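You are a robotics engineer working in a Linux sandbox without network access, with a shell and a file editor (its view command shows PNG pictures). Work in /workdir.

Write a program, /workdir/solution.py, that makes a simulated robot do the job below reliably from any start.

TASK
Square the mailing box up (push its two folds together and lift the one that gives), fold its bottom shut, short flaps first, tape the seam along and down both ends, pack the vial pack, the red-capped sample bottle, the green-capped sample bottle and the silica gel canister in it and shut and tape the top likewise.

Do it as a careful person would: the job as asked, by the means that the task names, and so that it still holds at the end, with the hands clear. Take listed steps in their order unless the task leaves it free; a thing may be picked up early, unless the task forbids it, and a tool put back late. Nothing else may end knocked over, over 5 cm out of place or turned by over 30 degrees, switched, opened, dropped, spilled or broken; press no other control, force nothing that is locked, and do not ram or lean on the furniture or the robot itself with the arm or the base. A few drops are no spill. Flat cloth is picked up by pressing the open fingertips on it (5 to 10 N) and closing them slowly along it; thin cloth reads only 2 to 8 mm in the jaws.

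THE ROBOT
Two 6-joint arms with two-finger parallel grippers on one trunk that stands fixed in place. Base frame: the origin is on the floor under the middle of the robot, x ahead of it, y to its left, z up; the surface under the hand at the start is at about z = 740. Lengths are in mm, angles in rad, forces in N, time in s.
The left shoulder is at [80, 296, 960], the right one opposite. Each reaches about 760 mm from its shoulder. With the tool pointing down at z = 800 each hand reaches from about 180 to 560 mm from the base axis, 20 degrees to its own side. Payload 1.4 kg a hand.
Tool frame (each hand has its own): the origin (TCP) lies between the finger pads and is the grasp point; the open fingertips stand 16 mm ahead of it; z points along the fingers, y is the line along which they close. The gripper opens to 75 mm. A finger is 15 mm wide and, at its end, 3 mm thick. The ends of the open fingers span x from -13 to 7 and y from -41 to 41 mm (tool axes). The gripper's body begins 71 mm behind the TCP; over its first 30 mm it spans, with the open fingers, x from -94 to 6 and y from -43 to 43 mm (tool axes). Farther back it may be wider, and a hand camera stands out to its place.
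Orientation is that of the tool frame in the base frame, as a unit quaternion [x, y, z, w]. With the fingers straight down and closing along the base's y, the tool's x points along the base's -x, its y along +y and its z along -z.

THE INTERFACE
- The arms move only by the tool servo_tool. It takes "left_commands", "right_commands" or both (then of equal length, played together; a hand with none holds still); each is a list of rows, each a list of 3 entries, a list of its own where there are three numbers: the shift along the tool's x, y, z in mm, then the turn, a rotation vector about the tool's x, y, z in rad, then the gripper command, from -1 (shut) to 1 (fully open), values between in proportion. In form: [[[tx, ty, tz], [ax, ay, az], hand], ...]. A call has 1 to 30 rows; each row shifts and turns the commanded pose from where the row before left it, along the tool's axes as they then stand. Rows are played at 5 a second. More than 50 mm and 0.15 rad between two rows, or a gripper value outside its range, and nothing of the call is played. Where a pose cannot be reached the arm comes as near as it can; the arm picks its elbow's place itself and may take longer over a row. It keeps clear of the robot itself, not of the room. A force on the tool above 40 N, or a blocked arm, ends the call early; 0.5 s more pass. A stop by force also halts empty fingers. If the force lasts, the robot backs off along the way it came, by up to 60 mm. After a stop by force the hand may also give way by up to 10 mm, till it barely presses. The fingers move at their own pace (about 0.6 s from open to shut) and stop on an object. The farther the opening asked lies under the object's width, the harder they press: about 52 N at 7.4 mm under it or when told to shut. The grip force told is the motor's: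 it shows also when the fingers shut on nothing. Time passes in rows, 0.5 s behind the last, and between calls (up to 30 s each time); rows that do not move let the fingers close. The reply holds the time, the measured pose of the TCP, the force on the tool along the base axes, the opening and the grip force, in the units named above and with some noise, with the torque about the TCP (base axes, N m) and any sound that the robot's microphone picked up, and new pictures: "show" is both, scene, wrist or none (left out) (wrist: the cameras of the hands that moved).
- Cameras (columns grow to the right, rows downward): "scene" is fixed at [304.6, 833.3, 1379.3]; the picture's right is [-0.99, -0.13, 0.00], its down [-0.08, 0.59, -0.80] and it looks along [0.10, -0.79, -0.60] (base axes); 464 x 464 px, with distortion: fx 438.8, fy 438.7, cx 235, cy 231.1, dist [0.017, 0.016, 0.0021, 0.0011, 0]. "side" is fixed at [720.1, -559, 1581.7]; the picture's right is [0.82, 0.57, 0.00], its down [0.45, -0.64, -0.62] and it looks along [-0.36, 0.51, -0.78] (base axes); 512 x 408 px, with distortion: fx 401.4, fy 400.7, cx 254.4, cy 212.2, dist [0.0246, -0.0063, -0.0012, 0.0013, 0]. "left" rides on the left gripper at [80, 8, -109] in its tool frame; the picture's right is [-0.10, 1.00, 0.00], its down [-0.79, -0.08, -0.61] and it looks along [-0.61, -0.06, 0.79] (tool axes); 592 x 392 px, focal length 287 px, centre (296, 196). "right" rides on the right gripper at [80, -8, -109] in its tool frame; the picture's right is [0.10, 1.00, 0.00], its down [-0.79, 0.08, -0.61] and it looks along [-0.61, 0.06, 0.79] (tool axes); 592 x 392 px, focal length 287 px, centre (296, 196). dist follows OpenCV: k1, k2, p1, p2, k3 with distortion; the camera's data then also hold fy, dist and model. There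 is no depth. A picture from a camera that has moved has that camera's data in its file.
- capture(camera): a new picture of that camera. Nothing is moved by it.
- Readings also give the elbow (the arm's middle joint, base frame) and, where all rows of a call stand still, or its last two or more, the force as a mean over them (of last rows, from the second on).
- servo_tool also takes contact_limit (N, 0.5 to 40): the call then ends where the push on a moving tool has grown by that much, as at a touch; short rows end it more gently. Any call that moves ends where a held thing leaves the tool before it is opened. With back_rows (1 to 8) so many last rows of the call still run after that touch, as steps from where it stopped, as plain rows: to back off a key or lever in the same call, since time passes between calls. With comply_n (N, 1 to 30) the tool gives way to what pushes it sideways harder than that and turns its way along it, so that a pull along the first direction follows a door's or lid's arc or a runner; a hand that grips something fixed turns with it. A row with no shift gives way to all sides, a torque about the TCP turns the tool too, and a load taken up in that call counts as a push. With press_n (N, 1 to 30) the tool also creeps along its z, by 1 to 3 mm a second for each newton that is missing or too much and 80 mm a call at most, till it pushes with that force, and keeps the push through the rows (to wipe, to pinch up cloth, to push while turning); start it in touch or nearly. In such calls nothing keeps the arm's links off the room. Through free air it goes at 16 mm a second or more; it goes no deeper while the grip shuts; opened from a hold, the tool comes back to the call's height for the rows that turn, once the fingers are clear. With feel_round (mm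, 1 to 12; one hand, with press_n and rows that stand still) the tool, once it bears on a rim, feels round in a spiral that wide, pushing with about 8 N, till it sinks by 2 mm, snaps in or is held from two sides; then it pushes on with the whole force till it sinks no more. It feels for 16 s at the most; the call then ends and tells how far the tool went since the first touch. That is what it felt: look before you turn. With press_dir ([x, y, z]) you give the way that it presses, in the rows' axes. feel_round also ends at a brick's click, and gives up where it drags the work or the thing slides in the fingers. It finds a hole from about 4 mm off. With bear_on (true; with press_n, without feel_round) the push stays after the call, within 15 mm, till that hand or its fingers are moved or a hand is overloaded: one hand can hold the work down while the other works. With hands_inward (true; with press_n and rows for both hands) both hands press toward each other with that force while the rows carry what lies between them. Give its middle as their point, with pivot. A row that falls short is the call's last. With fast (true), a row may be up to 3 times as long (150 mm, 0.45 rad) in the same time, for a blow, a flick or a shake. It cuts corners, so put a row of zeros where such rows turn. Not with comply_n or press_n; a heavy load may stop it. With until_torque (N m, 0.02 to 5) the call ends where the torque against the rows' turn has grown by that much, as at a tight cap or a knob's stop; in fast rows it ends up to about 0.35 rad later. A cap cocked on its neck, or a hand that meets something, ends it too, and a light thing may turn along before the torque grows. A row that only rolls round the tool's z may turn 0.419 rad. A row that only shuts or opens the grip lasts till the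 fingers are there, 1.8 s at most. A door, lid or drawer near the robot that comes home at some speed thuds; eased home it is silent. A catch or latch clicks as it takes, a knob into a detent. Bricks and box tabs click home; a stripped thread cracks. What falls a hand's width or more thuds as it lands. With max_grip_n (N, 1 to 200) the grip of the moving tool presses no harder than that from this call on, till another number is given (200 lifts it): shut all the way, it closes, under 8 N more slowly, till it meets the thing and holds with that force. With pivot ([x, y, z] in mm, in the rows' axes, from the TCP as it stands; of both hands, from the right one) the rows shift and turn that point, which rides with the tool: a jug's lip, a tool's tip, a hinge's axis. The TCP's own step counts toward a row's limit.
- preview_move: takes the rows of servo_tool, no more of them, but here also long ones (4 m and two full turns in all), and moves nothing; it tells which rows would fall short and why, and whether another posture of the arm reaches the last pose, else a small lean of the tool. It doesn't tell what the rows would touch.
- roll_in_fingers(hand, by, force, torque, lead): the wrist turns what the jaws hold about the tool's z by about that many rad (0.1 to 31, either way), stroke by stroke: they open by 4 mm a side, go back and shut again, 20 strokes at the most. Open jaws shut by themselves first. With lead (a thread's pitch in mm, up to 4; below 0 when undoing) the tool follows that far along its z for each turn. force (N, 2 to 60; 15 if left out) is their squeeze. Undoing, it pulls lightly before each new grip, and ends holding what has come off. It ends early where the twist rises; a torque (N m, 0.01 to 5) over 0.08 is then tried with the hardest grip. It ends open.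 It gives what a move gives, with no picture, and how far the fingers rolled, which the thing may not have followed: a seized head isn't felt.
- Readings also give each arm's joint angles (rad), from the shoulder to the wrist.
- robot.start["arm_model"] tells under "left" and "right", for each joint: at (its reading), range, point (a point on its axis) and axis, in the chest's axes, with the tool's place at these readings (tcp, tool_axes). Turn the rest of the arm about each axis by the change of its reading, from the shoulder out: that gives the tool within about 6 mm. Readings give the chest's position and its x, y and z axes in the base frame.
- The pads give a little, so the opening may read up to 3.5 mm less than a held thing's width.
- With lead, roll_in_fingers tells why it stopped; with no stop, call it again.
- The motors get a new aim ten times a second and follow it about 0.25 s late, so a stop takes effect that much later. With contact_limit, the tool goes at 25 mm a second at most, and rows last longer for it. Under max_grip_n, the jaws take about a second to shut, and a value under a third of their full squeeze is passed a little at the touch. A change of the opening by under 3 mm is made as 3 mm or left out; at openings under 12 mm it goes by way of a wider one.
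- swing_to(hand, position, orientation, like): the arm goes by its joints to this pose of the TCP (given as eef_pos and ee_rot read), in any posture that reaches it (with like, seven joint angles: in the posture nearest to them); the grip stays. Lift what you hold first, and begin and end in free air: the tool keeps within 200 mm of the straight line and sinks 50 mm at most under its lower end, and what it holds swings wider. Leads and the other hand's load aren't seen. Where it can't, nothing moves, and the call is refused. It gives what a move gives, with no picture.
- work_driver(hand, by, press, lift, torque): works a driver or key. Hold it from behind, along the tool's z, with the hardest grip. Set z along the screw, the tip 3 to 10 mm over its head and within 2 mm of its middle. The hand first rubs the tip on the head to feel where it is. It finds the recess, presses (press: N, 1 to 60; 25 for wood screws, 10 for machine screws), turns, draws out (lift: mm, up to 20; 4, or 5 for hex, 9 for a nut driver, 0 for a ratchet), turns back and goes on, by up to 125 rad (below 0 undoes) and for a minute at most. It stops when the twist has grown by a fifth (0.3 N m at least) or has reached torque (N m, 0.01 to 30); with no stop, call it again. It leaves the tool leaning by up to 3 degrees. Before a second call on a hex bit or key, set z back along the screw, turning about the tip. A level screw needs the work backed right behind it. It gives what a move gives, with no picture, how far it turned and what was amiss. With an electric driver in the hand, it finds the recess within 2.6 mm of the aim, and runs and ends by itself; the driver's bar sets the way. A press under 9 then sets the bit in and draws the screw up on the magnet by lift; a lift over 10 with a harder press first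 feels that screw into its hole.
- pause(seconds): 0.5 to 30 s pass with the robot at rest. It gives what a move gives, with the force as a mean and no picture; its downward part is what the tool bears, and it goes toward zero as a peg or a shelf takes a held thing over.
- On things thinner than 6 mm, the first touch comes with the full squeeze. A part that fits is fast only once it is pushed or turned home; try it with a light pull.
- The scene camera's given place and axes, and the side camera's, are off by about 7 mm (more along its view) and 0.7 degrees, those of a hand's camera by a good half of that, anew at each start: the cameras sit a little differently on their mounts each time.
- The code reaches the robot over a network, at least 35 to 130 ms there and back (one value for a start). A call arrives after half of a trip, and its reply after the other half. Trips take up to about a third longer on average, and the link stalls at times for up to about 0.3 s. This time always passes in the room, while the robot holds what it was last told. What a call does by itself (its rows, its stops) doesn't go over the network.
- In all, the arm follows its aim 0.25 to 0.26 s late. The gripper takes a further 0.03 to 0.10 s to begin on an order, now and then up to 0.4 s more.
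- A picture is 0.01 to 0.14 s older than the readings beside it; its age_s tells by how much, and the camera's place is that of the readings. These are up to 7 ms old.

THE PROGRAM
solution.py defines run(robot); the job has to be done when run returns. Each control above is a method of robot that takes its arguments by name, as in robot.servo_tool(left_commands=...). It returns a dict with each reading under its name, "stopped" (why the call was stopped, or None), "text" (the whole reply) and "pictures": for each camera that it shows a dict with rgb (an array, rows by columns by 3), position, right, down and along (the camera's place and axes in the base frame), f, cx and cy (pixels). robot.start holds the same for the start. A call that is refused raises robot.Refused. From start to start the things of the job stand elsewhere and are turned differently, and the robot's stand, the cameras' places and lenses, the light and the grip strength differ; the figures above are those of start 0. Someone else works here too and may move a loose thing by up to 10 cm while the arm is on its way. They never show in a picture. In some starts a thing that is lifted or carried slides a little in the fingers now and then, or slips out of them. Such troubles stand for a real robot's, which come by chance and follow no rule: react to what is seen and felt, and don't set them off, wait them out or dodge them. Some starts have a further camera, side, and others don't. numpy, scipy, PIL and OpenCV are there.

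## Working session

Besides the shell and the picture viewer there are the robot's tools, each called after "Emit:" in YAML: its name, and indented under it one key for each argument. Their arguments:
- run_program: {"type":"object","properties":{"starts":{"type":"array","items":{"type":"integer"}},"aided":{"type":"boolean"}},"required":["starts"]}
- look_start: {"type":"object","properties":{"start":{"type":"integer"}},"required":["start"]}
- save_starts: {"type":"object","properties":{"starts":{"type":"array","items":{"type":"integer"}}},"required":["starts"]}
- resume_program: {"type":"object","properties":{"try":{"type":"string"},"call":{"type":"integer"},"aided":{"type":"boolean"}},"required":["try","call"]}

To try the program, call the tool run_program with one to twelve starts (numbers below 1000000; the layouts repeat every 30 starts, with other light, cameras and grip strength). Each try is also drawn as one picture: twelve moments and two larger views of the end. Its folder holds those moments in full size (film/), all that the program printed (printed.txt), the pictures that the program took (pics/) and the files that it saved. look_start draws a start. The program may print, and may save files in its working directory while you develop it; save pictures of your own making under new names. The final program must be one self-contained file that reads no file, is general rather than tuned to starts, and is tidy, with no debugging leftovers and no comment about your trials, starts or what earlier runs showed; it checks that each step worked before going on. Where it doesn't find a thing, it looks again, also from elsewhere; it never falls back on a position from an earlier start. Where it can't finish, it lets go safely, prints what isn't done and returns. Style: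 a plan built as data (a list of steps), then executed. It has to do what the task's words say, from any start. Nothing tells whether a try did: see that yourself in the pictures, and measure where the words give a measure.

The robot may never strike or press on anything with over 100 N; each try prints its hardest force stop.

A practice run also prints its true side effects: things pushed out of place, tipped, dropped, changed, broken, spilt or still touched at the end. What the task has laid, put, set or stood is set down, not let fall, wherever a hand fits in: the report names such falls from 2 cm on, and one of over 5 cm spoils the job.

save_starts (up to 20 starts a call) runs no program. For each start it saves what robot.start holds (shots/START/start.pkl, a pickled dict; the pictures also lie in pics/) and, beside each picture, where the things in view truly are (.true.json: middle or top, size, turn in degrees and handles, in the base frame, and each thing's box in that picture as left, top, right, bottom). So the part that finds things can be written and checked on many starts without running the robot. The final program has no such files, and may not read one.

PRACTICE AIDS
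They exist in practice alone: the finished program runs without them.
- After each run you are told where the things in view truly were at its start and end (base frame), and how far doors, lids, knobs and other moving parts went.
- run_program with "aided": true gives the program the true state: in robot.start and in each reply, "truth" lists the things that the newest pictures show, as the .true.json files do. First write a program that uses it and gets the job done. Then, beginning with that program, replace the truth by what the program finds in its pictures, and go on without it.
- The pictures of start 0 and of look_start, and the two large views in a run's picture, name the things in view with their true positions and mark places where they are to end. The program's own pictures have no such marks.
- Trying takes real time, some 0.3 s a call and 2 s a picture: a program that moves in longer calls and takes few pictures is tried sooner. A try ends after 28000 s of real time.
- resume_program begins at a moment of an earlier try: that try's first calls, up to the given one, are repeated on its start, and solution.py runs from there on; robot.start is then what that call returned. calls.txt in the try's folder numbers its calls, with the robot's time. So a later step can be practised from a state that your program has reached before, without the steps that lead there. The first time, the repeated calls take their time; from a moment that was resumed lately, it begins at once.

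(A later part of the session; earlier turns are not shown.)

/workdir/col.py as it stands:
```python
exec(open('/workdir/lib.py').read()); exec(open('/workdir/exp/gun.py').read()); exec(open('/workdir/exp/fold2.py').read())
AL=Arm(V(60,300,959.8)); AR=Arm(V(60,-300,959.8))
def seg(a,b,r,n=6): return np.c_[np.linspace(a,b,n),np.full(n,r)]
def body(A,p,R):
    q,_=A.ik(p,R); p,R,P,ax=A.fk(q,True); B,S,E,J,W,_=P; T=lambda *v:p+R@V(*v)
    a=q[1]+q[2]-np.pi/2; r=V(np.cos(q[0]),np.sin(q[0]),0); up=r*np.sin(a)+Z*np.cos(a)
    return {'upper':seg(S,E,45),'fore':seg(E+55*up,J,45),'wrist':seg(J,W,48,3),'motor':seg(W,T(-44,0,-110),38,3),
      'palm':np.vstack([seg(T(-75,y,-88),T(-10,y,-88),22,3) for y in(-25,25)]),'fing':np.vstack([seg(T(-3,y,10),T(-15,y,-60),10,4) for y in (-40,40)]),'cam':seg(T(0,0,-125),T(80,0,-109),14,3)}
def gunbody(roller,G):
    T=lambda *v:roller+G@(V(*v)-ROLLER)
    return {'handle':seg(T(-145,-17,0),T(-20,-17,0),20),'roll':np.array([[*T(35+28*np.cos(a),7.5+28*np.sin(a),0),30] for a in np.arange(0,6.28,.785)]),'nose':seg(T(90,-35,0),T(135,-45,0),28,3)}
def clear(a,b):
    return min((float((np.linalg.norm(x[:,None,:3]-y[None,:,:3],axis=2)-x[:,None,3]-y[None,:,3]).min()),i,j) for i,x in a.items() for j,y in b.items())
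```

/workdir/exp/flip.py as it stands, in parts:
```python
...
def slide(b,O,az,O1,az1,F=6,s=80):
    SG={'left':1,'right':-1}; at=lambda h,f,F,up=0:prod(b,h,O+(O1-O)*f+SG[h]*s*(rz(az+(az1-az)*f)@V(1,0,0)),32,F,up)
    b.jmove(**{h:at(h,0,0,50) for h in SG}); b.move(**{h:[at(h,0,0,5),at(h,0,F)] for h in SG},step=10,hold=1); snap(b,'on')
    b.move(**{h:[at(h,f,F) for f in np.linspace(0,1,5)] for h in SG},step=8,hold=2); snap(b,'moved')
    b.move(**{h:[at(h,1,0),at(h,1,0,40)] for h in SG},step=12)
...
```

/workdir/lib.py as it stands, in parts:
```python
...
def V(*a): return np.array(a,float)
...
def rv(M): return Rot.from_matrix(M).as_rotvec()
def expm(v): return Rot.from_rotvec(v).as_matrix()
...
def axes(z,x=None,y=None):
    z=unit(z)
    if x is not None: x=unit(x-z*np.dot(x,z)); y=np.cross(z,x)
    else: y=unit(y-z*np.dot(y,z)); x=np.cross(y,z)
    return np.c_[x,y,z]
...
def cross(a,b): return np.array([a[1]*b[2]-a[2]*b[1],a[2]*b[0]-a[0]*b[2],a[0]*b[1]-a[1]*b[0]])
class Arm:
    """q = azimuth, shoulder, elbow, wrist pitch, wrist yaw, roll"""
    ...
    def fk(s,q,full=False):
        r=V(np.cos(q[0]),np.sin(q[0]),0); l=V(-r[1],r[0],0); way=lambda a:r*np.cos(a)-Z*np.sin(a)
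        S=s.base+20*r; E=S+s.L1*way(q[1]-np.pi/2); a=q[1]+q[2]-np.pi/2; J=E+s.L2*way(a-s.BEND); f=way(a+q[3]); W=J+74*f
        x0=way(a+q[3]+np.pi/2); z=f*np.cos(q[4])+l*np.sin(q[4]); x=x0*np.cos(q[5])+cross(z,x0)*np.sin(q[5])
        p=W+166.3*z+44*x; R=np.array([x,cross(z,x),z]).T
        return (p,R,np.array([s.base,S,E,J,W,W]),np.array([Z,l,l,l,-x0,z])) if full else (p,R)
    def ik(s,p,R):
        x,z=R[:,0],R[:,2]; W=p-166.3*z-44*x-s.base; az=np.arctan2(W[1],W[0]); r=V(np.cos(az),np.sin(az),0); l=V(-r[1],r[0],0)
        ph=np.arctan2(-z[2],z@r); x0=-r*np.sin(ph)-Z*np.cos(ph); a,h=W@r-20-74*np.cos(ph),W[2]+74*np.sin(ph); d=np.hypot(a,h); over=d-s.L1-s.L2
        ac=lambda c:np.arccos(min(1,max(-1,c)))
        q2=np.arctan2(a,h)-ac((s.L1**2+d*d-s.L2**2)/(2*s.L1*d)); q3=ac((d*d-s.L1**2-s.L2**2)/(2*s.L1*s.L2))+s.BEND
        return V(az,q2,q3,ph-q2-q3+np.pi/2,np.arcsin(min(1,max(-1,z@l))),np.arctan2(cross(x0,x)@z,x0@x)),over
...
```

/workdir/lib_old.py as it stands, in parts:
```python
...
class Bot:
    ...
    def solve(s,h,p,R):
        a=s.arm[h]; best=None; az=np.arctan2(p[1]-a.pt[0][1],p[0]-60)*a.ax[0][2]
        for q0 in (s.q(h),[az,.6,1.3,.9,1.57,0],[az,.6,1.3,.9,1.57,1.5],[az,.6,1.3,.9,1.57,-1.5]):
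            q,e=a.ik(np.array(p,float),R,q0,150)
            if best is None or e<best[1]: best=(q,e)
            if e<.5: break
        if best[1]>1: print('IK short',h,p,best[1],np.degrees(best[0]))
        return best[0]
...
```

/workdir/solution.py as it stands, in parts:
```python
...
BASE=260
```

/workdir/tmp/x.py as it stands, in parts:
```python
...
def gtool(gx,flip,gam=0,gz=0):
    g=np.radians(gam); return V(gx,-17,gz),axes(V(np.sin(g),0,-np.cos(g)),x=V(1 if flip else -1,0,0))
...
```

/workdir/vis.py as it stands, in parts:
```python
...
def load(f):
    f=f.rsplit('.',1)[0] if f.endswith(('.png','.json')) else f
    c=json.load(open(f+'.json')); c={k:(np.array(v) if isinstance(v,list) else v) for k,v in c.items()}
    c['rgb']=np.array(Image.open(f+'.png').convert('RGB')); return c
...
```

View /workdir/tmp/m.png

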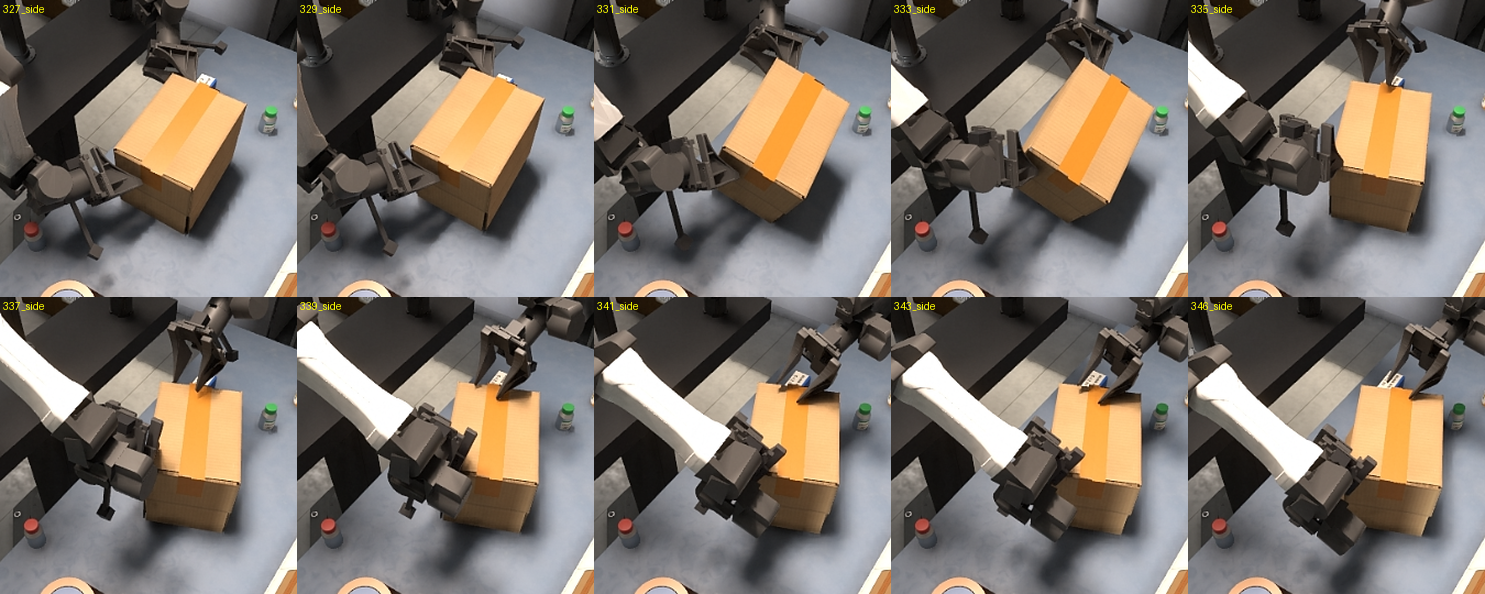

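```bash
cd /workdir; cat > tmp/t.py <<'E'
exec(open('/workdir/col.py').read())
import glob
np.set_printoptions(precision=2)
A={'left':AL,'right':AR}
for run in ('040_start0','040_start5','040_start15','041_start0'):
  L=pickle.load(open(f'/workdir/runs/{run}/log.pkl','rb'))
  for h in A:
    rows=[]; prev=None
    for r,cmd,g in L:
        if h+'_joint angles' not in r or h not in cmd: continue
        q=np.array(r[h+'_joint angles'])[[0,1,3,4,5,6]]; qc=A[h].ik(*cmd[h])[0]; qm=A[h].ik(np.array(r[h+'_eef_pos']),Rot.from_quat(r[h+'_ee_rot']).as_matrix())[0]
        if prev is not None and np.abs(qc-prev).max()>.02 and not r['stopped']: rows.append((np.degrees(qc-prev),np.degrees(qc-qm),r[h+'_contact_force'],r[h+'_width'],np.degrees(q-qm)))
        prev=qc
    print(run,h,len(rows))
    if run in('040_start5','041_start0'):
        for x in rows[:11]: print('  d',x[0].round(0),'e',x[1].round(1),'F',x[2],x[3])
E
python3 tmp/t.py; cat exp/e18.py | head -40
```

```text
040_start0 left 0
040_start0 right 38
040_start5 left 0
040_start5 right 38
  d [ -6.  16.  21. -37.  -0.  -8.] e [ 0.   0.9  0.9 -1.8  0.3 -0. ] F [-2.3, 0.9, 4.3] 75.0
  d [ 12.  -8. -25.  34.   0.  14.] e [ 0.  -1.1 -0.8 -0.2  0.6  0. ] F [1.5, -1.3, -4.1] 21.7
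  d [ 25. -54.  33. -25.  16.  97.] e [ 0.2 -1.1 -0.7 -4.5  0.5 -0.3] F [2.3, -0.7, -0.4] 21.7
  d [ -33.   33.  -15. -100.    4.  -12.] e [-0.4 -0.6 -1.7 -5.7  0.2 -0.4] F [0.4, 1.3, -1.9] 21.7
  d [ 39. -21.  35.  62. -18. -20.] e [ 0.1 -2.  -0.3 -4.9 -0.4 -0.3] F [2.2, -0.1, -5.7] 21.7
  d [-23. -20. -18.  30.  45. -95.] e [-0.5 -1.6 -0.8 -3.5  2.5  0.6] F [-0.2, 2.2, -6.3] 21.7
  d [ 39.   4.  16. -78. -64.   7.] e [ 0.4 -0.8 -0.7 -6.9 -0.7  0.9] F [1.0, -0.7, -6.5] 21.7
  d [ 12.  14. -51. -13. -17.  90.] e [-0.4 -0.5 -0.5 -0.4  2.4  0.5] F [-2.0, -2.2, -9.0] 21.7
  d [-21.  -9.  11.  49.  57. -62.] e [-0.2 -1.2 -0.9 -4.3 -0.6  0.1] F [0.6, 1.0, -1.9] 21.7
  d [-41.   6.  -8. -15. -49.  24.] e [-0.8 -0.7 -1.2 -4.3  0.9  0.7] F [-2.1, 1.2, -9.8] 21.7
  d [ 40.  24. -19.  24. -14. -88.] e [ 0.4 -1.6 -0.7 -5.4 -0.1  1. ] F [3.7, 2.4, 1.3] 21.7
040_start15 left 0
040_start15 right 38
041_start0 left 16
  d [  9.  10.  16. -51. -28. -13.] e [ 0.2  0.   0.5 -0.4 -0.2 -0.1] F [5.1, 1.1, 1.1] 37.7
  d [ -8.   6.  -1. -12.   6.  -9.] e [-0.2  0.2 -0.6  0.5  0.3  0.2] F [-0.6, 0.8, 0.7] 37.7
  d [-21. -14.  21. -21.  41. -25.] e [-0.2 -0.4  0.4 -1.1  0.1 -0.1] F [0.7, 0.4, 1.5] 2.7
  d [-28.  30.  13. -50.  47.  76.] e [-0.4  1.2  1.2  5.   0.8  0.4] F [0.2, 0.9, 5.5] 2.7
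  d [  7. -24.  -4.  32. -13. -38.] e [ 0.  -0.5 -0.4  1.2 -0.7 -0.7] F [0.1, 0.2, 0.2] 2.7
  d [ -5. -14.   9.   4.   5.  -1.] e [-0.5 -0.6  0.4  0.4  0.5  0.1] F [0.9, -0.6, 1.4] 22.8
  d [-10.  -4. -12.  23.  -4. -49.] e [-0.6 -0.4 -0.3  0.1  0.  -0.1] F [-1.1, 2.0, -3.0] 37.7
  d [ 4. 14. -7. -7. -4.  2.] e [-0.3  0.3 -0.5 -0.3  0.2  0.3] F [-1.5, 1.8, -0.6] 37.7
  d [ 28.  28.  18. -53. -46. -73.] e [-0.5  1.   1.4  6.7 -1.   1.6] F [-0.8, 0.7, 7.4] 2.6
  d [ -8. -25.  -6.  32.  13.  36.] e [-0.6 -0.5 -0.2  2.3  0.7  1.7] F [0.8, 0.7, 0.3] 2.7
  d [  3. -15.  10.   4.  -3.   1.] e [-0.1 -0.6  0.3  0.6 -0.2  0.4] F [1.0, -1.7, -1.0] 22.8
041_start0 right 11
  d [ 11.  29. -13. -13. -27. 102.] e [ 0.2  0.8 -1.5  0.6 -0.2  0.1] F [0.4, -1.1, 0.0] 75.0
  d [  1.  13.   8. -21.   0.  17.] e [ 0.4  0.8 -0.9  0.7 -0.3  0.2] F [0.4, -0.2, 0.2] 75.0
  d [ -9.  -4. -10.  14.   0. -95.] e [ 0.  -1.1 -2.1  1.7  0.9 -0.5] F [2.8, -0.9, -4.4] 21.8
  d [  0.   6.   6. -12.   0.  -0.] e [ 0.1  0.7 -0.7  1.1 -0.5  0.2] F [-0.5, -0.2, 0.3] 21.8
  d [  0.  -8. -10.  18.   0.   0.] e [ 0.1  0.2 -1.9  1.3 -0.4  0.1] F [-5.0, 1.5, -0.7] 75.0
  d [ -9.   4.   0.  -4.   0. 172.] e [ 0.2  0.7 -1.1  0.8 -0.2  0.7] F [1.6, -0.8, 0.8] 75.0
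  d [  0.   6.   6. -12.  -0.   0.] e [ 0.2  0.8 -0.8  0.7 -0.2  0.4] F [2.4, -1.1, 1.1] 75.0
  d [  0.  -8. -21.  29.   0.   0.] e [ 0.1 -0.6 -2.6  2.4  2.  -0.1] F [-6.5, 3.6, -6.7] 21.8
  d [  -4.  -44.   41.  -42.   45. -116.] e [ 0.4 -1.2 -1.  -2.2  0.7  0.2] F [3.1, -1.1, -4.1] 21.8
  d [ 16.  41. -34. -57.  20.  72.] e [ 0.6 -0.5 -8.1  0.4  1.5  0.7] F [2.3, -0.8, -3.7] 21.8
  d [ -0.   5.  12. -17.   0.   5.] e [ 0.6 -1.4 -6.8  1.4  0.8  0.1] F [-1.0, -0.2, -3.2] 21.8
Q=[[11, -21, 106, 49, 16, 83], [-22, 12, 91, -51, 20, 71], [17, -9, 126, 11, 2, 51], [-6, -29, 108, 41, 47, -44], [33, -25, 124, -37, -17, -37], [45, -11, 73, -50, -34, 53], [24, -20, 84, -1, 23, -9], [-17, -14, 76, -16, -26, 15], [23, 10, 57, 8, -40, -73], [2, 10, 52, 9, 66, -43], [-16, -12, 101, -6, 41, 21], [-23, -15, 111, 20, -48, 90], [-22, -16, 67, 15, -7, 91], [19, 19, 53, 53, 40, 83], [-24, -17, 78, 14, -19, 77], [1, -4, 115, -15, 27, 8], [-15, 4, 98, 1, 14, 0], [30, 10, 70, -47, 57, 51], [26, 9, 121, -10, 6, -26], [38, -8, 139, -5, 0, -64], [33, -3, 112, -29, -21, -23], [-1, -23, 108, -8, 9, 81], [8, -6, 102, -8, -54, 5], [-8, -6, 136, -9, -30, 44], [-16, 9, 82, 16, 14, 28], [-4, 1, 65, -49, 52, 74], [-20, -19, 118, 39, -44, 65], [32, -11, 122, 30, 42, -20], [-3, -2, 67, 74, 43, -8], [29, -21, 135, 34, -61, 67], [17, -13, 113, -42, 24, 31], [-4, 7, 106, 36, -40, 19], [-24, 21, 71, 74, -43, -37], [25, 9, 111, 72, -37, -19], [-6, -26, 106, 28, 70, 20], [35, -5, 69, 8, -2, 93]]
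def main(b):
    b.jmove(left=(V(250,520,950),rz(45)@D),right=(V(380,-430,960),D,1)); c,G=gunpose(b); t,T=gtool(-50,0)
    b.move(right=[(c+G@t+60*Z,G@T),(c+G@t,G@T)],step=15); b.grip('right',-1); b.cap('right')
    b.move(right=[(c+G@t+100*Z,G@T),(V(420,-400,930),D)],step=15); out=[]
    for q in Q:
        b.jmove(right=b.arm['right'].fk(np.radians(q))); b.move(right=(None,None),hold=3); out.append((b.pose('right'),b.truth['blue tape gun'],b.last['right_joint angles'],b.cmd['right']))
    pickle.dump(out,open('cal.pkl','wb'))
```

```bash
cd /workdir; cat > tmp/fit.py <<'E'
exec(open('/workdir/col.py').read())
from scipy.optimize import least_squares
np.set_printoptions(precision=2)
DATA=[]
for run in ('040_start0','040_start5','040_start15'):
    out=pickle.load(open(f'/workdir/runs/{run}/cal.pkl','rb'))
    DATA.append([(AR.ik(*o[0])[0],np.array(o[1]['centre']),np.array(o[1]['handles'][0]),o[1]['yaw'],o[1]['tilt'],AR.ik(*o[3])[0]) for o in out])
t,T=gtool(-50,0)
def tau(q,gun=1):
    p,R,P,A=AR.fk(q,True); B,S,E,J,W,_=P; G=R@T.T
    ms=[(1.4,(S+E)/2,2),(1.0,(E+J)/2,3),(.45,(J+W)/2,4),(.4,W,5),(.7,p+R@V(-40,0,-105),6)]
    g=sum(np.cross(A,x-P)@(-Z)*m*9.81/1000*(np.arange(6)<k) for m,x,k in ms)
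    return g,np.cross(A,p+G@(V(20,-5,-5)-t)-P)@(-Z)*5/1000
TAU=[[tau(d[0]) for d in D_] for D_ in DATA]
def model(x,mode,k,i):
    o=x[18+12*k:30+12*k]; q=DATA[k][i][0]; g,l=TAU[k][i]; tt=g+l; dq=o[:6].copy()
    if 'f' in mode: dq+=x[:6]*tt
    if 'b' in mode: dq+=x[6:12]*np.tanh(tt/.08)*[0,1,1,1,1,1]
    if 'm' in mode: dq+=x[12:18]*np.sign(q-DATA[k][i-1][0])
    p,R=AR.fk(q+np.radians(dq)); G=R@expm(np.radians(o[9:12]))@T.T; return p-G@t+R@o[6:9],G
def res(x,mode,raw=False):
    r=[]
    for k in range(3):
        for i,d in enumerate(DATA[k]):
            c,G=model(x,mode,k,i); hz=np.hypot(*G[:2,0])
            r.append(np.r_[c-d[1],c+G@V(-94,-16.8,0)-d[2],2*(np.degrees(np.arccos(G[2,2]))-d[4]),2*hz*((np.degrees(np.arctan2(G[1,0],G[0,0]))-d[3]+180)%360-180)])
    return np.array(r) if raw else np.r_[np.ravel(r),x*.1]
for mode in ('','f','b','fb','fbm'):
    s=least_squares(res,np.zeros(54),args=(mode,),loss='soft_l1',f_scale=2,max_nfev=12); r=res(s.x,mode,True).reshape(3,-1,8)
    print(mode,'rms handle',np.sqrt((r[:,:,3:6]**2).sum(2).mean(1)),'ang',np.sqrt((r[:,:,6:]**2).mean((1,2)))/2)
    print('  flex',s.x[:6],'back',s.x[6:12],'mot',s.x[12:18])
    for k in range(3): print('    ',s.x[18+12*k:30+12*k])
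print(np.std([a+b for a,b in TAU[0]],0),np.mean([a+b for a,b in TAU[0]],0))
E
time python3 tmp/fit.py
```

```text
 rms handle [3.77 7.64 4.77] ang [0.42 3.83 0.45]
  flex [0. 0. 0. 0. 0. 0.] back [0. 0. 0. 0. 0. 0.] mot [0. 0. 0. 0. 0. 0.]
     [ 1.07  1.26 -0.42  1.52 -2.95  0.82 -4.89  0.26  8.41 -0.24 -1.45  0.6 ]
     [ 0.59  0.82 -0.16  1.15 -1.77 -0.12 -2.53 -0.11  6.7   0.85 -0.02 -0.02]
     [-0.35  1.53 -0.54  1.86  0.49  1.12 -1.74  0.25  8.94  0.69 -1.3   0.91]
f rms handle [3.53 7.43 4.4 ] ang [0.4  3.87 0.46]
  flex [ 0.   -0.03  0.09  0.26  1.19 -0.83] back [ 0.  0.  0. -0. -0.  0.] mot [ 0.  0.  0.  0.  0. -0.]
     [ 1.08  1.57 -1.53  1.62 -3.04  0.82 -4.95  0.28  8.54 -0.43 -1.72  0.6 ]
     [ 0.57  1.08 -1.19  1.19 -1.77 -0.07 -2.75 -0.03  7.04  0.53 -0.28 -0.04]
     [-0.35  1.84 -1.64  1.92  0.45  1.14 -1.86  0.35  9.12  0.51 -1.56  0.85]
b rms handle [3.58 7.5  4.58] ang [0.39 3.86 0.43]
  flex [0. 0. 0. 0. 0. 0.] back [ 0.    0.95 -0.48  0.24  0.58 -0.12] mot [ 0.  0. -0.  0. -0. -0.]
     [ 1.1   0.36 -0.21  1.71 -2.96  0.76 -5.    0.17  8.57 -0.35 -1.62  0.62]
     [ 0.6  -0.12  0.13  1.26 -1.75 -0.1  -2.76 -0.1   7.01  0.64 -0.23 -0.02]
     [-0.34  0.65 -0.38  2.07  0.52  1.05 -1.76  0.2   9.16  0.58 -1.48  0.9 ]
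fb rms handle [3.46 7.46 4.34] ang [0.39 3.88 0.44]
  flex [ 0.   -0.03  0.07  0.31  0.44  7.66] back [-0.    1.12 -0.99 -0.19  0.43 -0.93] mot [-0.  0.  0.  0. -0.  0.]
     [ 1.08  0.43 -0.4   1.67 -2.94  0.77 -5.    0.21  8.53 -0.42 -1.71  0.61]
     [ 0.58 -0.04 -0.06  1.22 -1.71 -0.11 -2.86 -0.11  6.99  0.55 -0.3  -0.03]
     [-0.36  0.72 -0.53  1.98  0.55  1.08 -1.87  0.27  9.1   0.53 -1.56  0.87]
fbm rms handle [3.2  7.25 3.83] ang [0.4  3.86 0.46]
  flex [ 0.   -0.02  0.09  0.24  0.72  7.44] back [ 0.    1.04 -1.04 -0.01  0.16 -0.99] mot [-0.24 -0.03  0.01 -0.08 -0.11 -0.08]
     [ 1.05  0.41 -0.41  1.61 -3.03  0.74 -5.02  0.15  8.57 -0.42 -1.7   0.63]
     [ 0.52 -0.04 -0.11  1.22 -1.79 -0.09 -2.71 -0.05  6.96  0.55 -0.29 -0.06]
     [-0.38  0.67 -0.49  1.89  0.47  1.06 -2.01  0.22  9.03  0.52 -1.54  0.9 ]
[0.   2.25 0.92 0.7  0.46 0.07] [ 0.    6.73  7.55  1.8   0.06 -0.01]
real	1m9.611s
user	1m11.518s
sys	0m0.251s
```

```bash
cd /workdir; cat > tmp/fit2.py <<'E'
exec(open('/workdir/tmp/fit.py').read().split('def model')[0])
def frames(q):
    p,R,P,A=AR.fk(q,True); B,S,E,J,W,_=P; l=A[1]; r=np.cross(l,Z); G=R@T.T
    F={'base':(B,np.eye(3)),'l1':(S,np.c_[r,l,Z]),'l2':(E,axes(E-S,y=l)),'l3':(J,axes(J-E,y=l)),'l4':(W,axes(W-J,y=l)),'l5':(W,axes(R[:,2],x=-A[4])),'tool':(p,R)}
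    return p,R,G,P,A,F
for k in (0,2,1):
    X=[];Y=[]
    for i,d in enumerate(DATA[k]):
        p,R,G,P,A,F=frames(d[0]); c=p-G@t; h=c+G@V(-94,-16.8,0); hz=np.hypot(*G[:2,0])
        def col(v,w,at):
            dX=np.cross(w,G[:,0]); dZ=np.cross(w,G[:,2])
            return np.r_[v+np.cross(w,c-at),v+np.cross(w,h-at),-57.3*dZ[2]/max(.2,np.hypot(*G[:2,2])),57.3*(G[0,0]*dX[1]-G[1,0]*dX[0])/hz]
        C={}; u=np.radians(1); o=np.zeros(3)
        for j in range(6):
            C[f'q{j+1}']=col(o,A[j]*u,P[j]); C[f'q{j+1}lin']=C[f'q{j+1}']*d[0][j]; C[f'q{j+1}sin']=C[f'q{j+1}']*np.sin(2*d[0][j]); C[f'q{j+1}cos']=C[f'q{j+1}']*np.cos(2*d[0][j]); C[f'q{j+1}tau']=C[f'q{j+1}']*sum(TAU[k][i])[j]; C[f'q{j+1}sg']=C[f'q{j+1}']*np.sign(sum(TAU[k][i])[j]); C[f'q{j+1}dir']=C[f'q{j+1}']*np.sign(d[0][j]-DATA[k][i-1][0][j])
        for n,(at,M) in F.items():
            for a in range(3): C[n+'t'+'xyz'[a]]=col(M[:,a],o,at); C[n+'r'+'xyz'[a]]=col(o,M[:,a]*u,at)
        X.append(np.array(list(C.values())).T); names=list(C)
        Y.append(np.r_[d[1]-c,d[2]-h,d[4]-np.degrees(np.arccos(G[2,2])),hz*((d[3]-np.degrees(np.arctan2(G[1,0],G[0,0]))+180)%360-180)])
    X=np.array(X);Y=np.array(Y)
    if k==1: print(np.round(Y[:,6:].T).astype(int)); break
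    for rows,nm in (([3,4,5,6,7],'handle'),([0,1,2,6,7],'centre')):
        x=X[:,rows].reshape(-1,len(names)); y=Y[:,rows].ravel()
        S=[names.index(f'q{j}') for j in range(1,7)]+[i for i,n in enumerate(names) if n.startswith('tool')]
        def fit(S):
            w=np.linalg.solve(x[:,S].T@x[:,S]+.01*np.eye(len(S)),x[:,S].T@y); return w,np.sqrt(np.mean((y-x[:,S]@w)**2))
        o=f'{k} {nm} {fit(S)[1]:.2f}'
        for _ in range(6):
            i=min((i for i in range(len(names)) if i not in S),key=lambda i:fit(S+[i])[1]); S.append(i); o+=f' +{names[i]} {fit(S)[1]:.2f}'
        print(o); print('    ',fit(S)[0])
E
python3 tmp/fit2.py
```

```text
0 handle 1.73 +basetx 1.38 +basery 1.15 +basetz 0.82 +q2tau 0.73 +q1dir 0.67 +baserx 0.61
     [ 0.93  0.4   0.22  2.52 -2.75  0.77 -5.95 -0.21  0.07 -1.55  7.73  0.71  9.12 -1.06 -4.4   0.04 -0.11 -0.15]
0 centre 1.78 +basetx 1.48 +basetz 1.22 +basery 0.89 +q2tau 0.77 +baserx 0.66 +q1dir 0.58
     [ 0.93  0.32  0.2   2.61 -2.81  0.95 -5.32 -0.23  0.52 -1.54  7.45  0.55  9.53 -4.63 -1.1   0.05 -0.2  -0.12]
2 handle 2.12 +basetx 1.32 +basetz 1.07 +basery 0.85 +basety 0.72 +q1dir 0.62 +q4tau 0.53
     [-0.1   0.59  0.16  2.59  0.58  1.33 -2.93  0.6   0.62 -1.53  8.44  0.86 10.72 -4.42 -0.87 -2.11 -0.15  0.31]
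2 centre 2.13 +basetx 1.39 +basetz 1.08 +basery 0.86 +basety 0.71 +q1dir 0.63 +q3tau 0.53
     [-0.05  0.66 -0.93  3.26  0.58  1.4  -2.4   0.64  0.76 -1.5   8.03  0.81 10.78 -5.33 -0.84 -2.38 -0.13  0.11]
[[ -3   0  -1   1   0  -4   1   0  -1   1   1   0  -2  -3  -2   0   1   0  -3  -2  -2  -2  -1  -1  -2  -3  -5  -8  -7  -4  -7 -10   7  12 -10  -2]
 [ -3  -2  -2  -1   0  -3   1  -1   0   2  -1  -2  -4  -4  -3  -1   0   2  -1  -2  -3  -1   1   1   1   2   3   2   3   2   6  -5  -9  -8  11  11]]
```

```bash
cd /workdir
cat > tmp/fit3.py <<'E'
exec(open('/workdir/tmp/fit.py').read().split('def model')[0])
for k in range(3):
    print('start',k)
    for j in range(6):
        X=[];y=[]
        for i,d in enumerate(DATA[k]):
            dq=d[5][j]-DATA[k][i-1][5][j]
            if i and abs(dq)>.05: X.append([np.sign(dq),TAU[k][i][1][j],1,np.sign(dq)*abs(sum(TAU[k][i])[j]),TAU[k][i][0][j]]); y.append(np.degrees(d[5][j]-d[0][j]))
        X=np.array(X);y=np.array(y); w=np.linalg.lstsq(X[:,:3],y,rcond=1e-6)[0];  w2=np.linalg.lstsq(X,y,rcond=1e-6)[0]
        print('  j',j+1,'fric,load,const',w,'res %.2f'%np.std(y-X[:,:3]@w),w2,'res %.2f'%np.std(y-X@w2))
E
python3 tmp/fit3.py
```

```text
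start 0
  j 1 fric,load,const [ 0.13  0.   -0.14] res 0.16 [ 0.13  0.   -0.14  0.    0.  ] res 0.16
  j 2 fric,load,const [ 0.19 -0.35 -0.41] res 0.20 [ 0.01 -0.39 -0.29  0.03 -0.02] res 0.19
  j 3 fric,load,const [ 0.2  -0.86  0.63] res 0.28 [-0.02 -0.45  1.35  0.03 -0.28] res 0.26
  j 4 fric,load,const [ 0.34 -4.63 -0.3 ] res 0.37 [ 0.08 -3.83 -0.28  0.12 -0.7 ] res 0.36
  j 5 fric,load,const [ 0.39 -4.76  0.14] res 0.29 [ 0.33 -6.27  0.11  0.14  3.21] res 0.27
  j 6 fric,load,const [ 0.28 -7.27  0.  ] res 0.30 [  0.21 -10.83  -0.12   1.34 -19.46] res 0.28
start 1
  j 1 fric,load,const [ 0.17  0.   -0.16] res 0.20 [ 0.17  0.   -0.16  0.    0.  ] res 0.20
  j 2 fric,load,const [ 0.26 -0.53 -0.19] res 0.32 [ 0.18 -0.56 -0.14  0.01 -0.  ] res 0.32
  j 3 fric,load,const [ 0.15 -1.05  1.13] res 0.56 [-0.32 -1.58 -0.21  0.06  0.43] res 0.54
  j 4 fric,load,const [ 0.38 -4.42 -0.55] res 0.67 [ 0.34 -4.56 -0.58  0.02  0.15] res 0.67
  j 5 fric,load,const [ 0.28 -5.    0.15] res 0.27 [ 0.31 -6.31  0.13 -0.12  2.7 ] res 0.26
  j 6 fric,load,const [ 0.32 -5.58  0.24] res 0.35 [  0.32  -9.91   0.09  -0.09 -23.89] res 0.33
start 2
  j 1 fric,load,const [ 0.18  0.   -0.1 ] res 0.36 [ 0.18  0.   -0.1   0.    0.  ] res 0.36
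  j 2 fric,load,const [ 0.25 -0.63  0.18] res 0.38 [-0.12 -0.88  0.39  0.06  0.03] res 0.37
  j 3 fric,load,const [ 0.32 -0.27 -0.79] res 0.54 [ 1.35  0.27  0.86 -0.13 -0.48] res 0.51
  j 4 fric,load,const [ 0.44 -4.93  0.03] res 0.67 [ 0.67 -4.64  0.14 -0.13 -0.36] res 0.67
  j 5 fric,load,const [ 0.32 -4.7   0.25] res 0.34 [ 0.4  -6.37  0.24 -0.26  3.4 ] res 0.33
  j 6 fric,load,const [ 0.31 -5.02 -0.02] res 0.44 [  0.26  -7.73  -0.12   0.87 -14.81] res 0.44
```

```bash
cd /workdir; cat > tmp/t.py <<'E'
exec(open('/workdir/col.py').read())
import glob,sys
for run,lo,hi in (('043',0,19),('050',0,3),('051',0,27)):
  L=pickle.load(open(glob.glob(f'/workdir/runs/{run}*')[0]+'/log.pkl','rb')); last=None
  for i,(r,cmd,g) in enumerate(L[lo:hi]):
    if 'left_eef_pos' not in r or not cmd: continue
    o=f'{run} {i:2d} {r["time_s"]}'
    for h in ('left','right'):
        p=np.array(r[h+'_eef_pos']); R=Rot.from_quat(r[h+'_ee_rot']).as_matrix()
        o+=f' | {h[0]} {(p-cmd[h][0]).round()} {np.degrees(np.linalg.norm(rv(R@cmd[h][1].T))):.1f} F{np.round(r[h+"_contact_force"])}'
    print(o)
E
python3 tmp/t.py
```

```text
043  3 344.4 | l [ 24. -30.  64.] 13.5 F[-3.  4. 22.] | r [ 5. -3. 29.] 5.2 F[-0. -1.  3.]
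043  4 346.0 | l [ -8.   9. -13.] 4.4 F[-2.  3. -0.] | r [ 5. -3. 29.] 5.2 F[-0. -0.  4.]
043  5 347.3 | l [ -9.  12. -19.] 6.1 F[-2.  2. -2.] | r [ 5. -3. 29.] 5.2 F[-1.  0.  3.]
043  6 351.6 | l [ -9.  11. -19.] 5.9 F[-1.  0. -0.] | r [ 5. -3. 29.] 5.2 F[1. 0. 4.]
043  7 352.4 | l [-10.  12. -11.] 5.1 F[ 2. -0.  4.] | r [ 5. -3. 29.] 5.2 F[0. 0. 6.]
043  9 354.1 | l [-8.  8. 27.] 3.3 F[ 1.  1. 10.] | r [ 4. -3. 29.] 5.2 F[1. 0. 5.]
043 10 355.8 | l [-3.  1. 56.] 8.4 F[ 1.  1. 15.] | r [ 4. -3. 28.] 5.2 F[ 0. -1.  5.]
043 11 357.4 | l [ 2. -8. 83.] 14.1 F[-0.  0. 20.] | r [ 4. -2. 28.] 5.2 F[ 1. -0.  6.]
043 13 360.2 | l [ 3. -8. 83.] 14.1 F[ 0. -1. 21.] | r [ 8. -4. 39.] 7.0 F[ 2. -1.  6.]
043 14 362.3 | l [ 3. -8. 83.] 14.1 F[ 0.  0. 20.] | r [ 9. -3. 41.] 7.4 F[ 2. -1.  4.]
043 15 364.1 | l [ 3. -8. 83.] 14.1 F[-0.  0. 20.] | r [ 8. -2. 43.] 7.4 F[ 2. -1.  4.]
043 16 367.5 | l [ 3. -8. 83.] 14.1 F[-0. -0. 21.] | r [ 6. -4. 34.] 5.1 F[ 2. -1.  4.]
043 17 370.4 | l [ 3. -8. 83.] 14.1 F[-0. -0. 19.] | r [-0.  2. 12.] 4.8 F[0. 1. 1.]
051  1 400.1 | l [ -4.   6. -16.] 6.2 F[-3. -0. -1.] | r [ 11.   3. -36.] 9.5 F[-0.  1. -5.]
051  2 404.4 | l [-4.  9. 11.] 5.9 F[ 5. -1.  2.] | r [ 11.   2. -35.] 9.5 F[-0.  1. -6.]
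051  3 407.7 | l [-5.  9. 11.] 5.9 F[ 1. -1.  1.] | r [  2.  -4. -36.] 10.8 F[ 2.  1. -4.]
051  4 410.9 | l [-5.  9. 11.] 5.9 F[ 2. -0.  1.] | r [-16.   4. -39.] 8.6 F[ 1. -0. -4.]
051  5 415.5 | l [-5.  9. 11.] 5.9 F[ 2. -1.  1.] | r [-26.  -3. -35.] 5.3 F[ 4. -2. -4.]
051  6 418.7 | l [-5. 10. 10.] 5.9 F[ 1.  0. -0.] | r [-25.   6.  -2.] 3.0 F[ 1. -1.  8.]
051  7 420.8 | l [-5. 10. 10.] 5.9 F[1. 0. 2.] | r [-26.   7.  -0.] 3.2 F[ 0. -1. -0.]
051  8 422.4 | l [-5. 10. 10.] 6.0 F[ 2. -0.  1.] | r [-26.   8. -28.] 5.2 F[ 3. -2.  1.]
051  9 426.6 | l [-5. 10. 10.] 6.0 F[ 1. -1.  1.] | r [-13.   1. -14.] 5.3 F[3. 0. 1.]
051 12 429.9 | l [ -8.  13. -20.] 6.4 F[-6.  6. -3.] | r [-11.  -0. -14.] 4.9 F[ 3. -0.  1.]
051 13 432.6 | l [ 6.  0. 25.] 2.6 F[-1. -0. 16.] | r [ 9. 11. 33.] 6.7 F[-5. -3. 10.]
051 15 437.3 | l [-11. -15.  23.] 4.2 F[-7. -1.  9.] | r [33. 16. 31.] 10.6 F[5. 1. 6.]
051 17 439.5 | l [-10.  10. -18.] 6.1 F[-2.  1. -2.] | r [-10.   1.  -9.] 4.3 F[-2. -2. -1.]
051 20 441.6 | l [-4.  9. -3.] 5.9 F[ 3. -1.  2.] | r [-13.   2. -18.] 4.3 F[-4. -0. -2.]
051 21 446.1 | l [-13.  21.  -5.] 5.9 F[ 2. -1. -3.] | r [-21.   5. -18.] 5.0 F[ 2. -2.  0.]
051 22 447.4 | l [-16.  23. -10.] 6.6 F[-1.  3.  4.] | r [-17.   4. -13.] 4.4 F[-0.  1. -2.]
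051 24 450.0 | l [-11.  40. -19.] 9.2 F[-3.  6.  1.] | r [ -3. -12. -13.] 5.5 F[ 2. -6. -2.]
051 26 451.8 | l [-10.  38. -25.] 10.1 F[-5.  5. -3.] | r [ -3. -14. -21.] 7.2 F[ 2. -4. -3.]
```

```bash
cd /workdir; cat > tmp/t.py <<'E'
exec(open('/workdir/col.py').read())
import glob,sys
A={'left':AL,'right':AR}; K=Arm.K
for run,lo,hi,h in (('041',-14,None,'left'),('042',0,21,'left'),('042',0,20,'right')):
  L=pickle.load(open(glob.glob(f'/workdir/runs/{run}*')[0]+'/log.pkl','rb')); last=None
  for i,(r,cmd,g) in enumerate(L[lo:hi]):
    if 'left_eef_pos' not in r or not cmd: continue
    p=np.array(r[h+'_eef_pos']); R=Rot.from_quat(r[h+'_ee_rot']).as_matrix(); q=A[h].ik(p,R)[0]; qc=A[h].ik(*cmd[h])[0]
    if last is not None and np.abs(qc-last).max()<1e-4 and i>3: continue
    last=qc; pp,RR,P,ax=A[h].fk(q,True); tau=np.cross(ax,p-P)@np.array(r[h+'_contact_force'])/1000+ax@r[h+'_ft_torque']
    print(run,i,r['time_s'],h[0],(p-cmd[h][0]).round(),'dq',np.degrees(q-qc),'unexplained',np.degrees(q-qc-tau/K),r['stopped'] or '')
E
python3 tmp/t.py
```

```text
041 0 289.6 l [ 3. -0. -0.] dq [ 0.1  0.6 -0.1 -0.7  0.4 -0.4] unexplained [-0.1  0.5  0.1 -0.3 -0.6 -0.5] 
041 3 294.3 l [ 3. -0. -1.] dq [ 0.2  0.6 -0.1 -0.6  0.2 -0.3] unexplained [-0.   0.6  0.  -0.1 -0.7 -0.4] 
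041 4 296.5 l [ 1.  1. -1.] dq [ 0.8 -0.2  0.5 -0.5 -1.1 -0.1] unexplained [ 0.7 -0.5 -0.3 -3.9 -1.1 -0.1] 
041 5 297.7 l [-1.  4. -2.] dq [ 0.4 -0.5  0.8 -0.1 -0.4 -0.2] unexplained [ 0.5 -0.9 -0.1 -4.5 -0.1 -0. ] 
041 6 300.4 l [ 7. -7. 20.] dq [ 0.1 -1.2 -0.7 -2.1  0.2 -0.3] unexplained [ 0.   0.   0.4  1.6 -0.4 -0.5] 
041 7 302.4 l [ 20. -20.  44.] dq [ 0.1 -2.3 -1.6 -5.9  0.3 -0.3] unexplained [ 0.4 -0.3  0.1 -0.6  0.9 -0. ] 
041 8 305.7 l [0. 0. 0.] dq [0. 0. 0. 0. 0. 0.] unexplained [0.1 0.8 0.6 2.2 0.  0.5] stopped in row 11 (left hand): the arm was blocked (hand on something outside); the commanded pose is now the measured one
041 9 309.4 l [ 25. -29.  64.] dq [ 0.1 -6.3 -2.8 -4.4 -0.4  0. ] unexplained [-0.1  0.7  1.5 -0.2  0.9  0.7] 
042 3 316.4 l [ 25. -30.  64.] dq [ 0.1 -6.3 -2.8 -4.4 -0.5  0. ] unexplained [ 0.   0.5  1.5 -0.5  1.1  0.9] 
042 18 344.0 l [-6.  6. -8.] dq [-0.   0.8 -0.   1.9 -0.  -0.2] unexplained [-0.3  1.2 -0.9 -6.6 -0.4 -0.2] 
042 19 346.6 l [-11.  12. -20.] dq [-0.2  0.9  1.4  3.1  2.4  0.5] unexplained [-0.5  1.1  1.7  5.9  1.7  0.4] 
042 3 316.4 r [-10.  -2. -58.] dq [-0.4  1.8  6.9 -1.2 -0.9 -0.1] unexplained [-0.5  0.3  5.9 -3.4 -1.4  1.6] 
042 4 318.1 r [ -7.  -4. -61.] dq [-0.6  2.9  5.7 -1.2 -0.4  0.6] unexplained [-0.   1.1  5.  -3.   3.2  2.8] 
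042 5 320.5 r [  6. -28. -39.] dq [-2.2  2.1  4.8 -5.2 -4.3 -3.3] unexplained [-0.5  0.8  4.7 -3.8  0.4  2.9] 
042 6 322.0 r [  6. -29. -46.] dq [-2.2  2.4  5.3 -4.8 -4.7 -3.9] unexplained [-0.5  0.8  4.9 -3.9 -1.   2.4] 
042 7 323.6 r [  9. -28. -47.] dq [-2.1  2.4  5.3 -4.4 -4.8 -4. ] unexplained [-0.8  0.6  4.6 -4.  -1.   2.1] 
042 8 325.1 r [ 11. -28. -49.] dq [-1.9  2.5  5.2 -4.1 -4.8 -4. ] unexplained [-0.6  0.6  4.5 -3.5 -1.   2.5] 
042 9 326.5 r [ 12. -27. -50.] dq [-1.9  2.7  5.1 -4.2 -4.5 -3.9] unexplained [-1.   0.9  4.5 -3.1 -0.7  2.3] 
042 10 327.8 r [ 12. -27. -50.] dq [-1.8  2.7  5.1 -4.  -4.6 -4.1] unexplained [-1.1  0.9  4.4 -3.3 -1.4  1.9] 
042 11 329.0 r [ 13. -27. -50.] dq [-1.8  2.8  5.  -3.9 -4.5 -4. ] unexplained [-0.8  1.1  4.4 -2.8 -0.7  2.2] 
042 12 330.2 r [  8. -20. -46.] dq [-1.5  2.1  5.1 -2.8 -3.3 -0.9] unexplained [-1.1  0.9  3.7 -5.  -7.   2.1] 
042 13 332.3 r [  6. -24. -16.] dq [-2.3  0.9  2.4 -3.1 -2.5  2.1] unexplained [-0.6  1.   3.  -2.1  1.   2.1] 
042 14 334.3 r [  7. -22.   5.] dq [-2.1 -0.   1.2 -4.6 -2.7  2.9] unexplained [-0.3  1.   2.5 -1.3  1.3  2.6] 
042 15 337.1 r [ 3. -6. 12.] dq [-0.9 -0.2  0.2 -4.  -0.8  5.7] unexplained [-0.4  1.1  1.7 -0.1  0.6  3. ] 
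042 16 340.0 r [ 7. -6. 26.] dq [-1.  -0.3 -1.1 -4.5 -0.7  4.2] unexplained [-0.5  1.   0.6  1.5  1.1  3.6] 
042 17 342.5 r [ 8. -5. 34.] dq [-1.1 -0.4 -1.6 -4.8 -0.4  3.6] unexplained [-0.8  0.8  0.1  1.6  0.8  3.7] 
```

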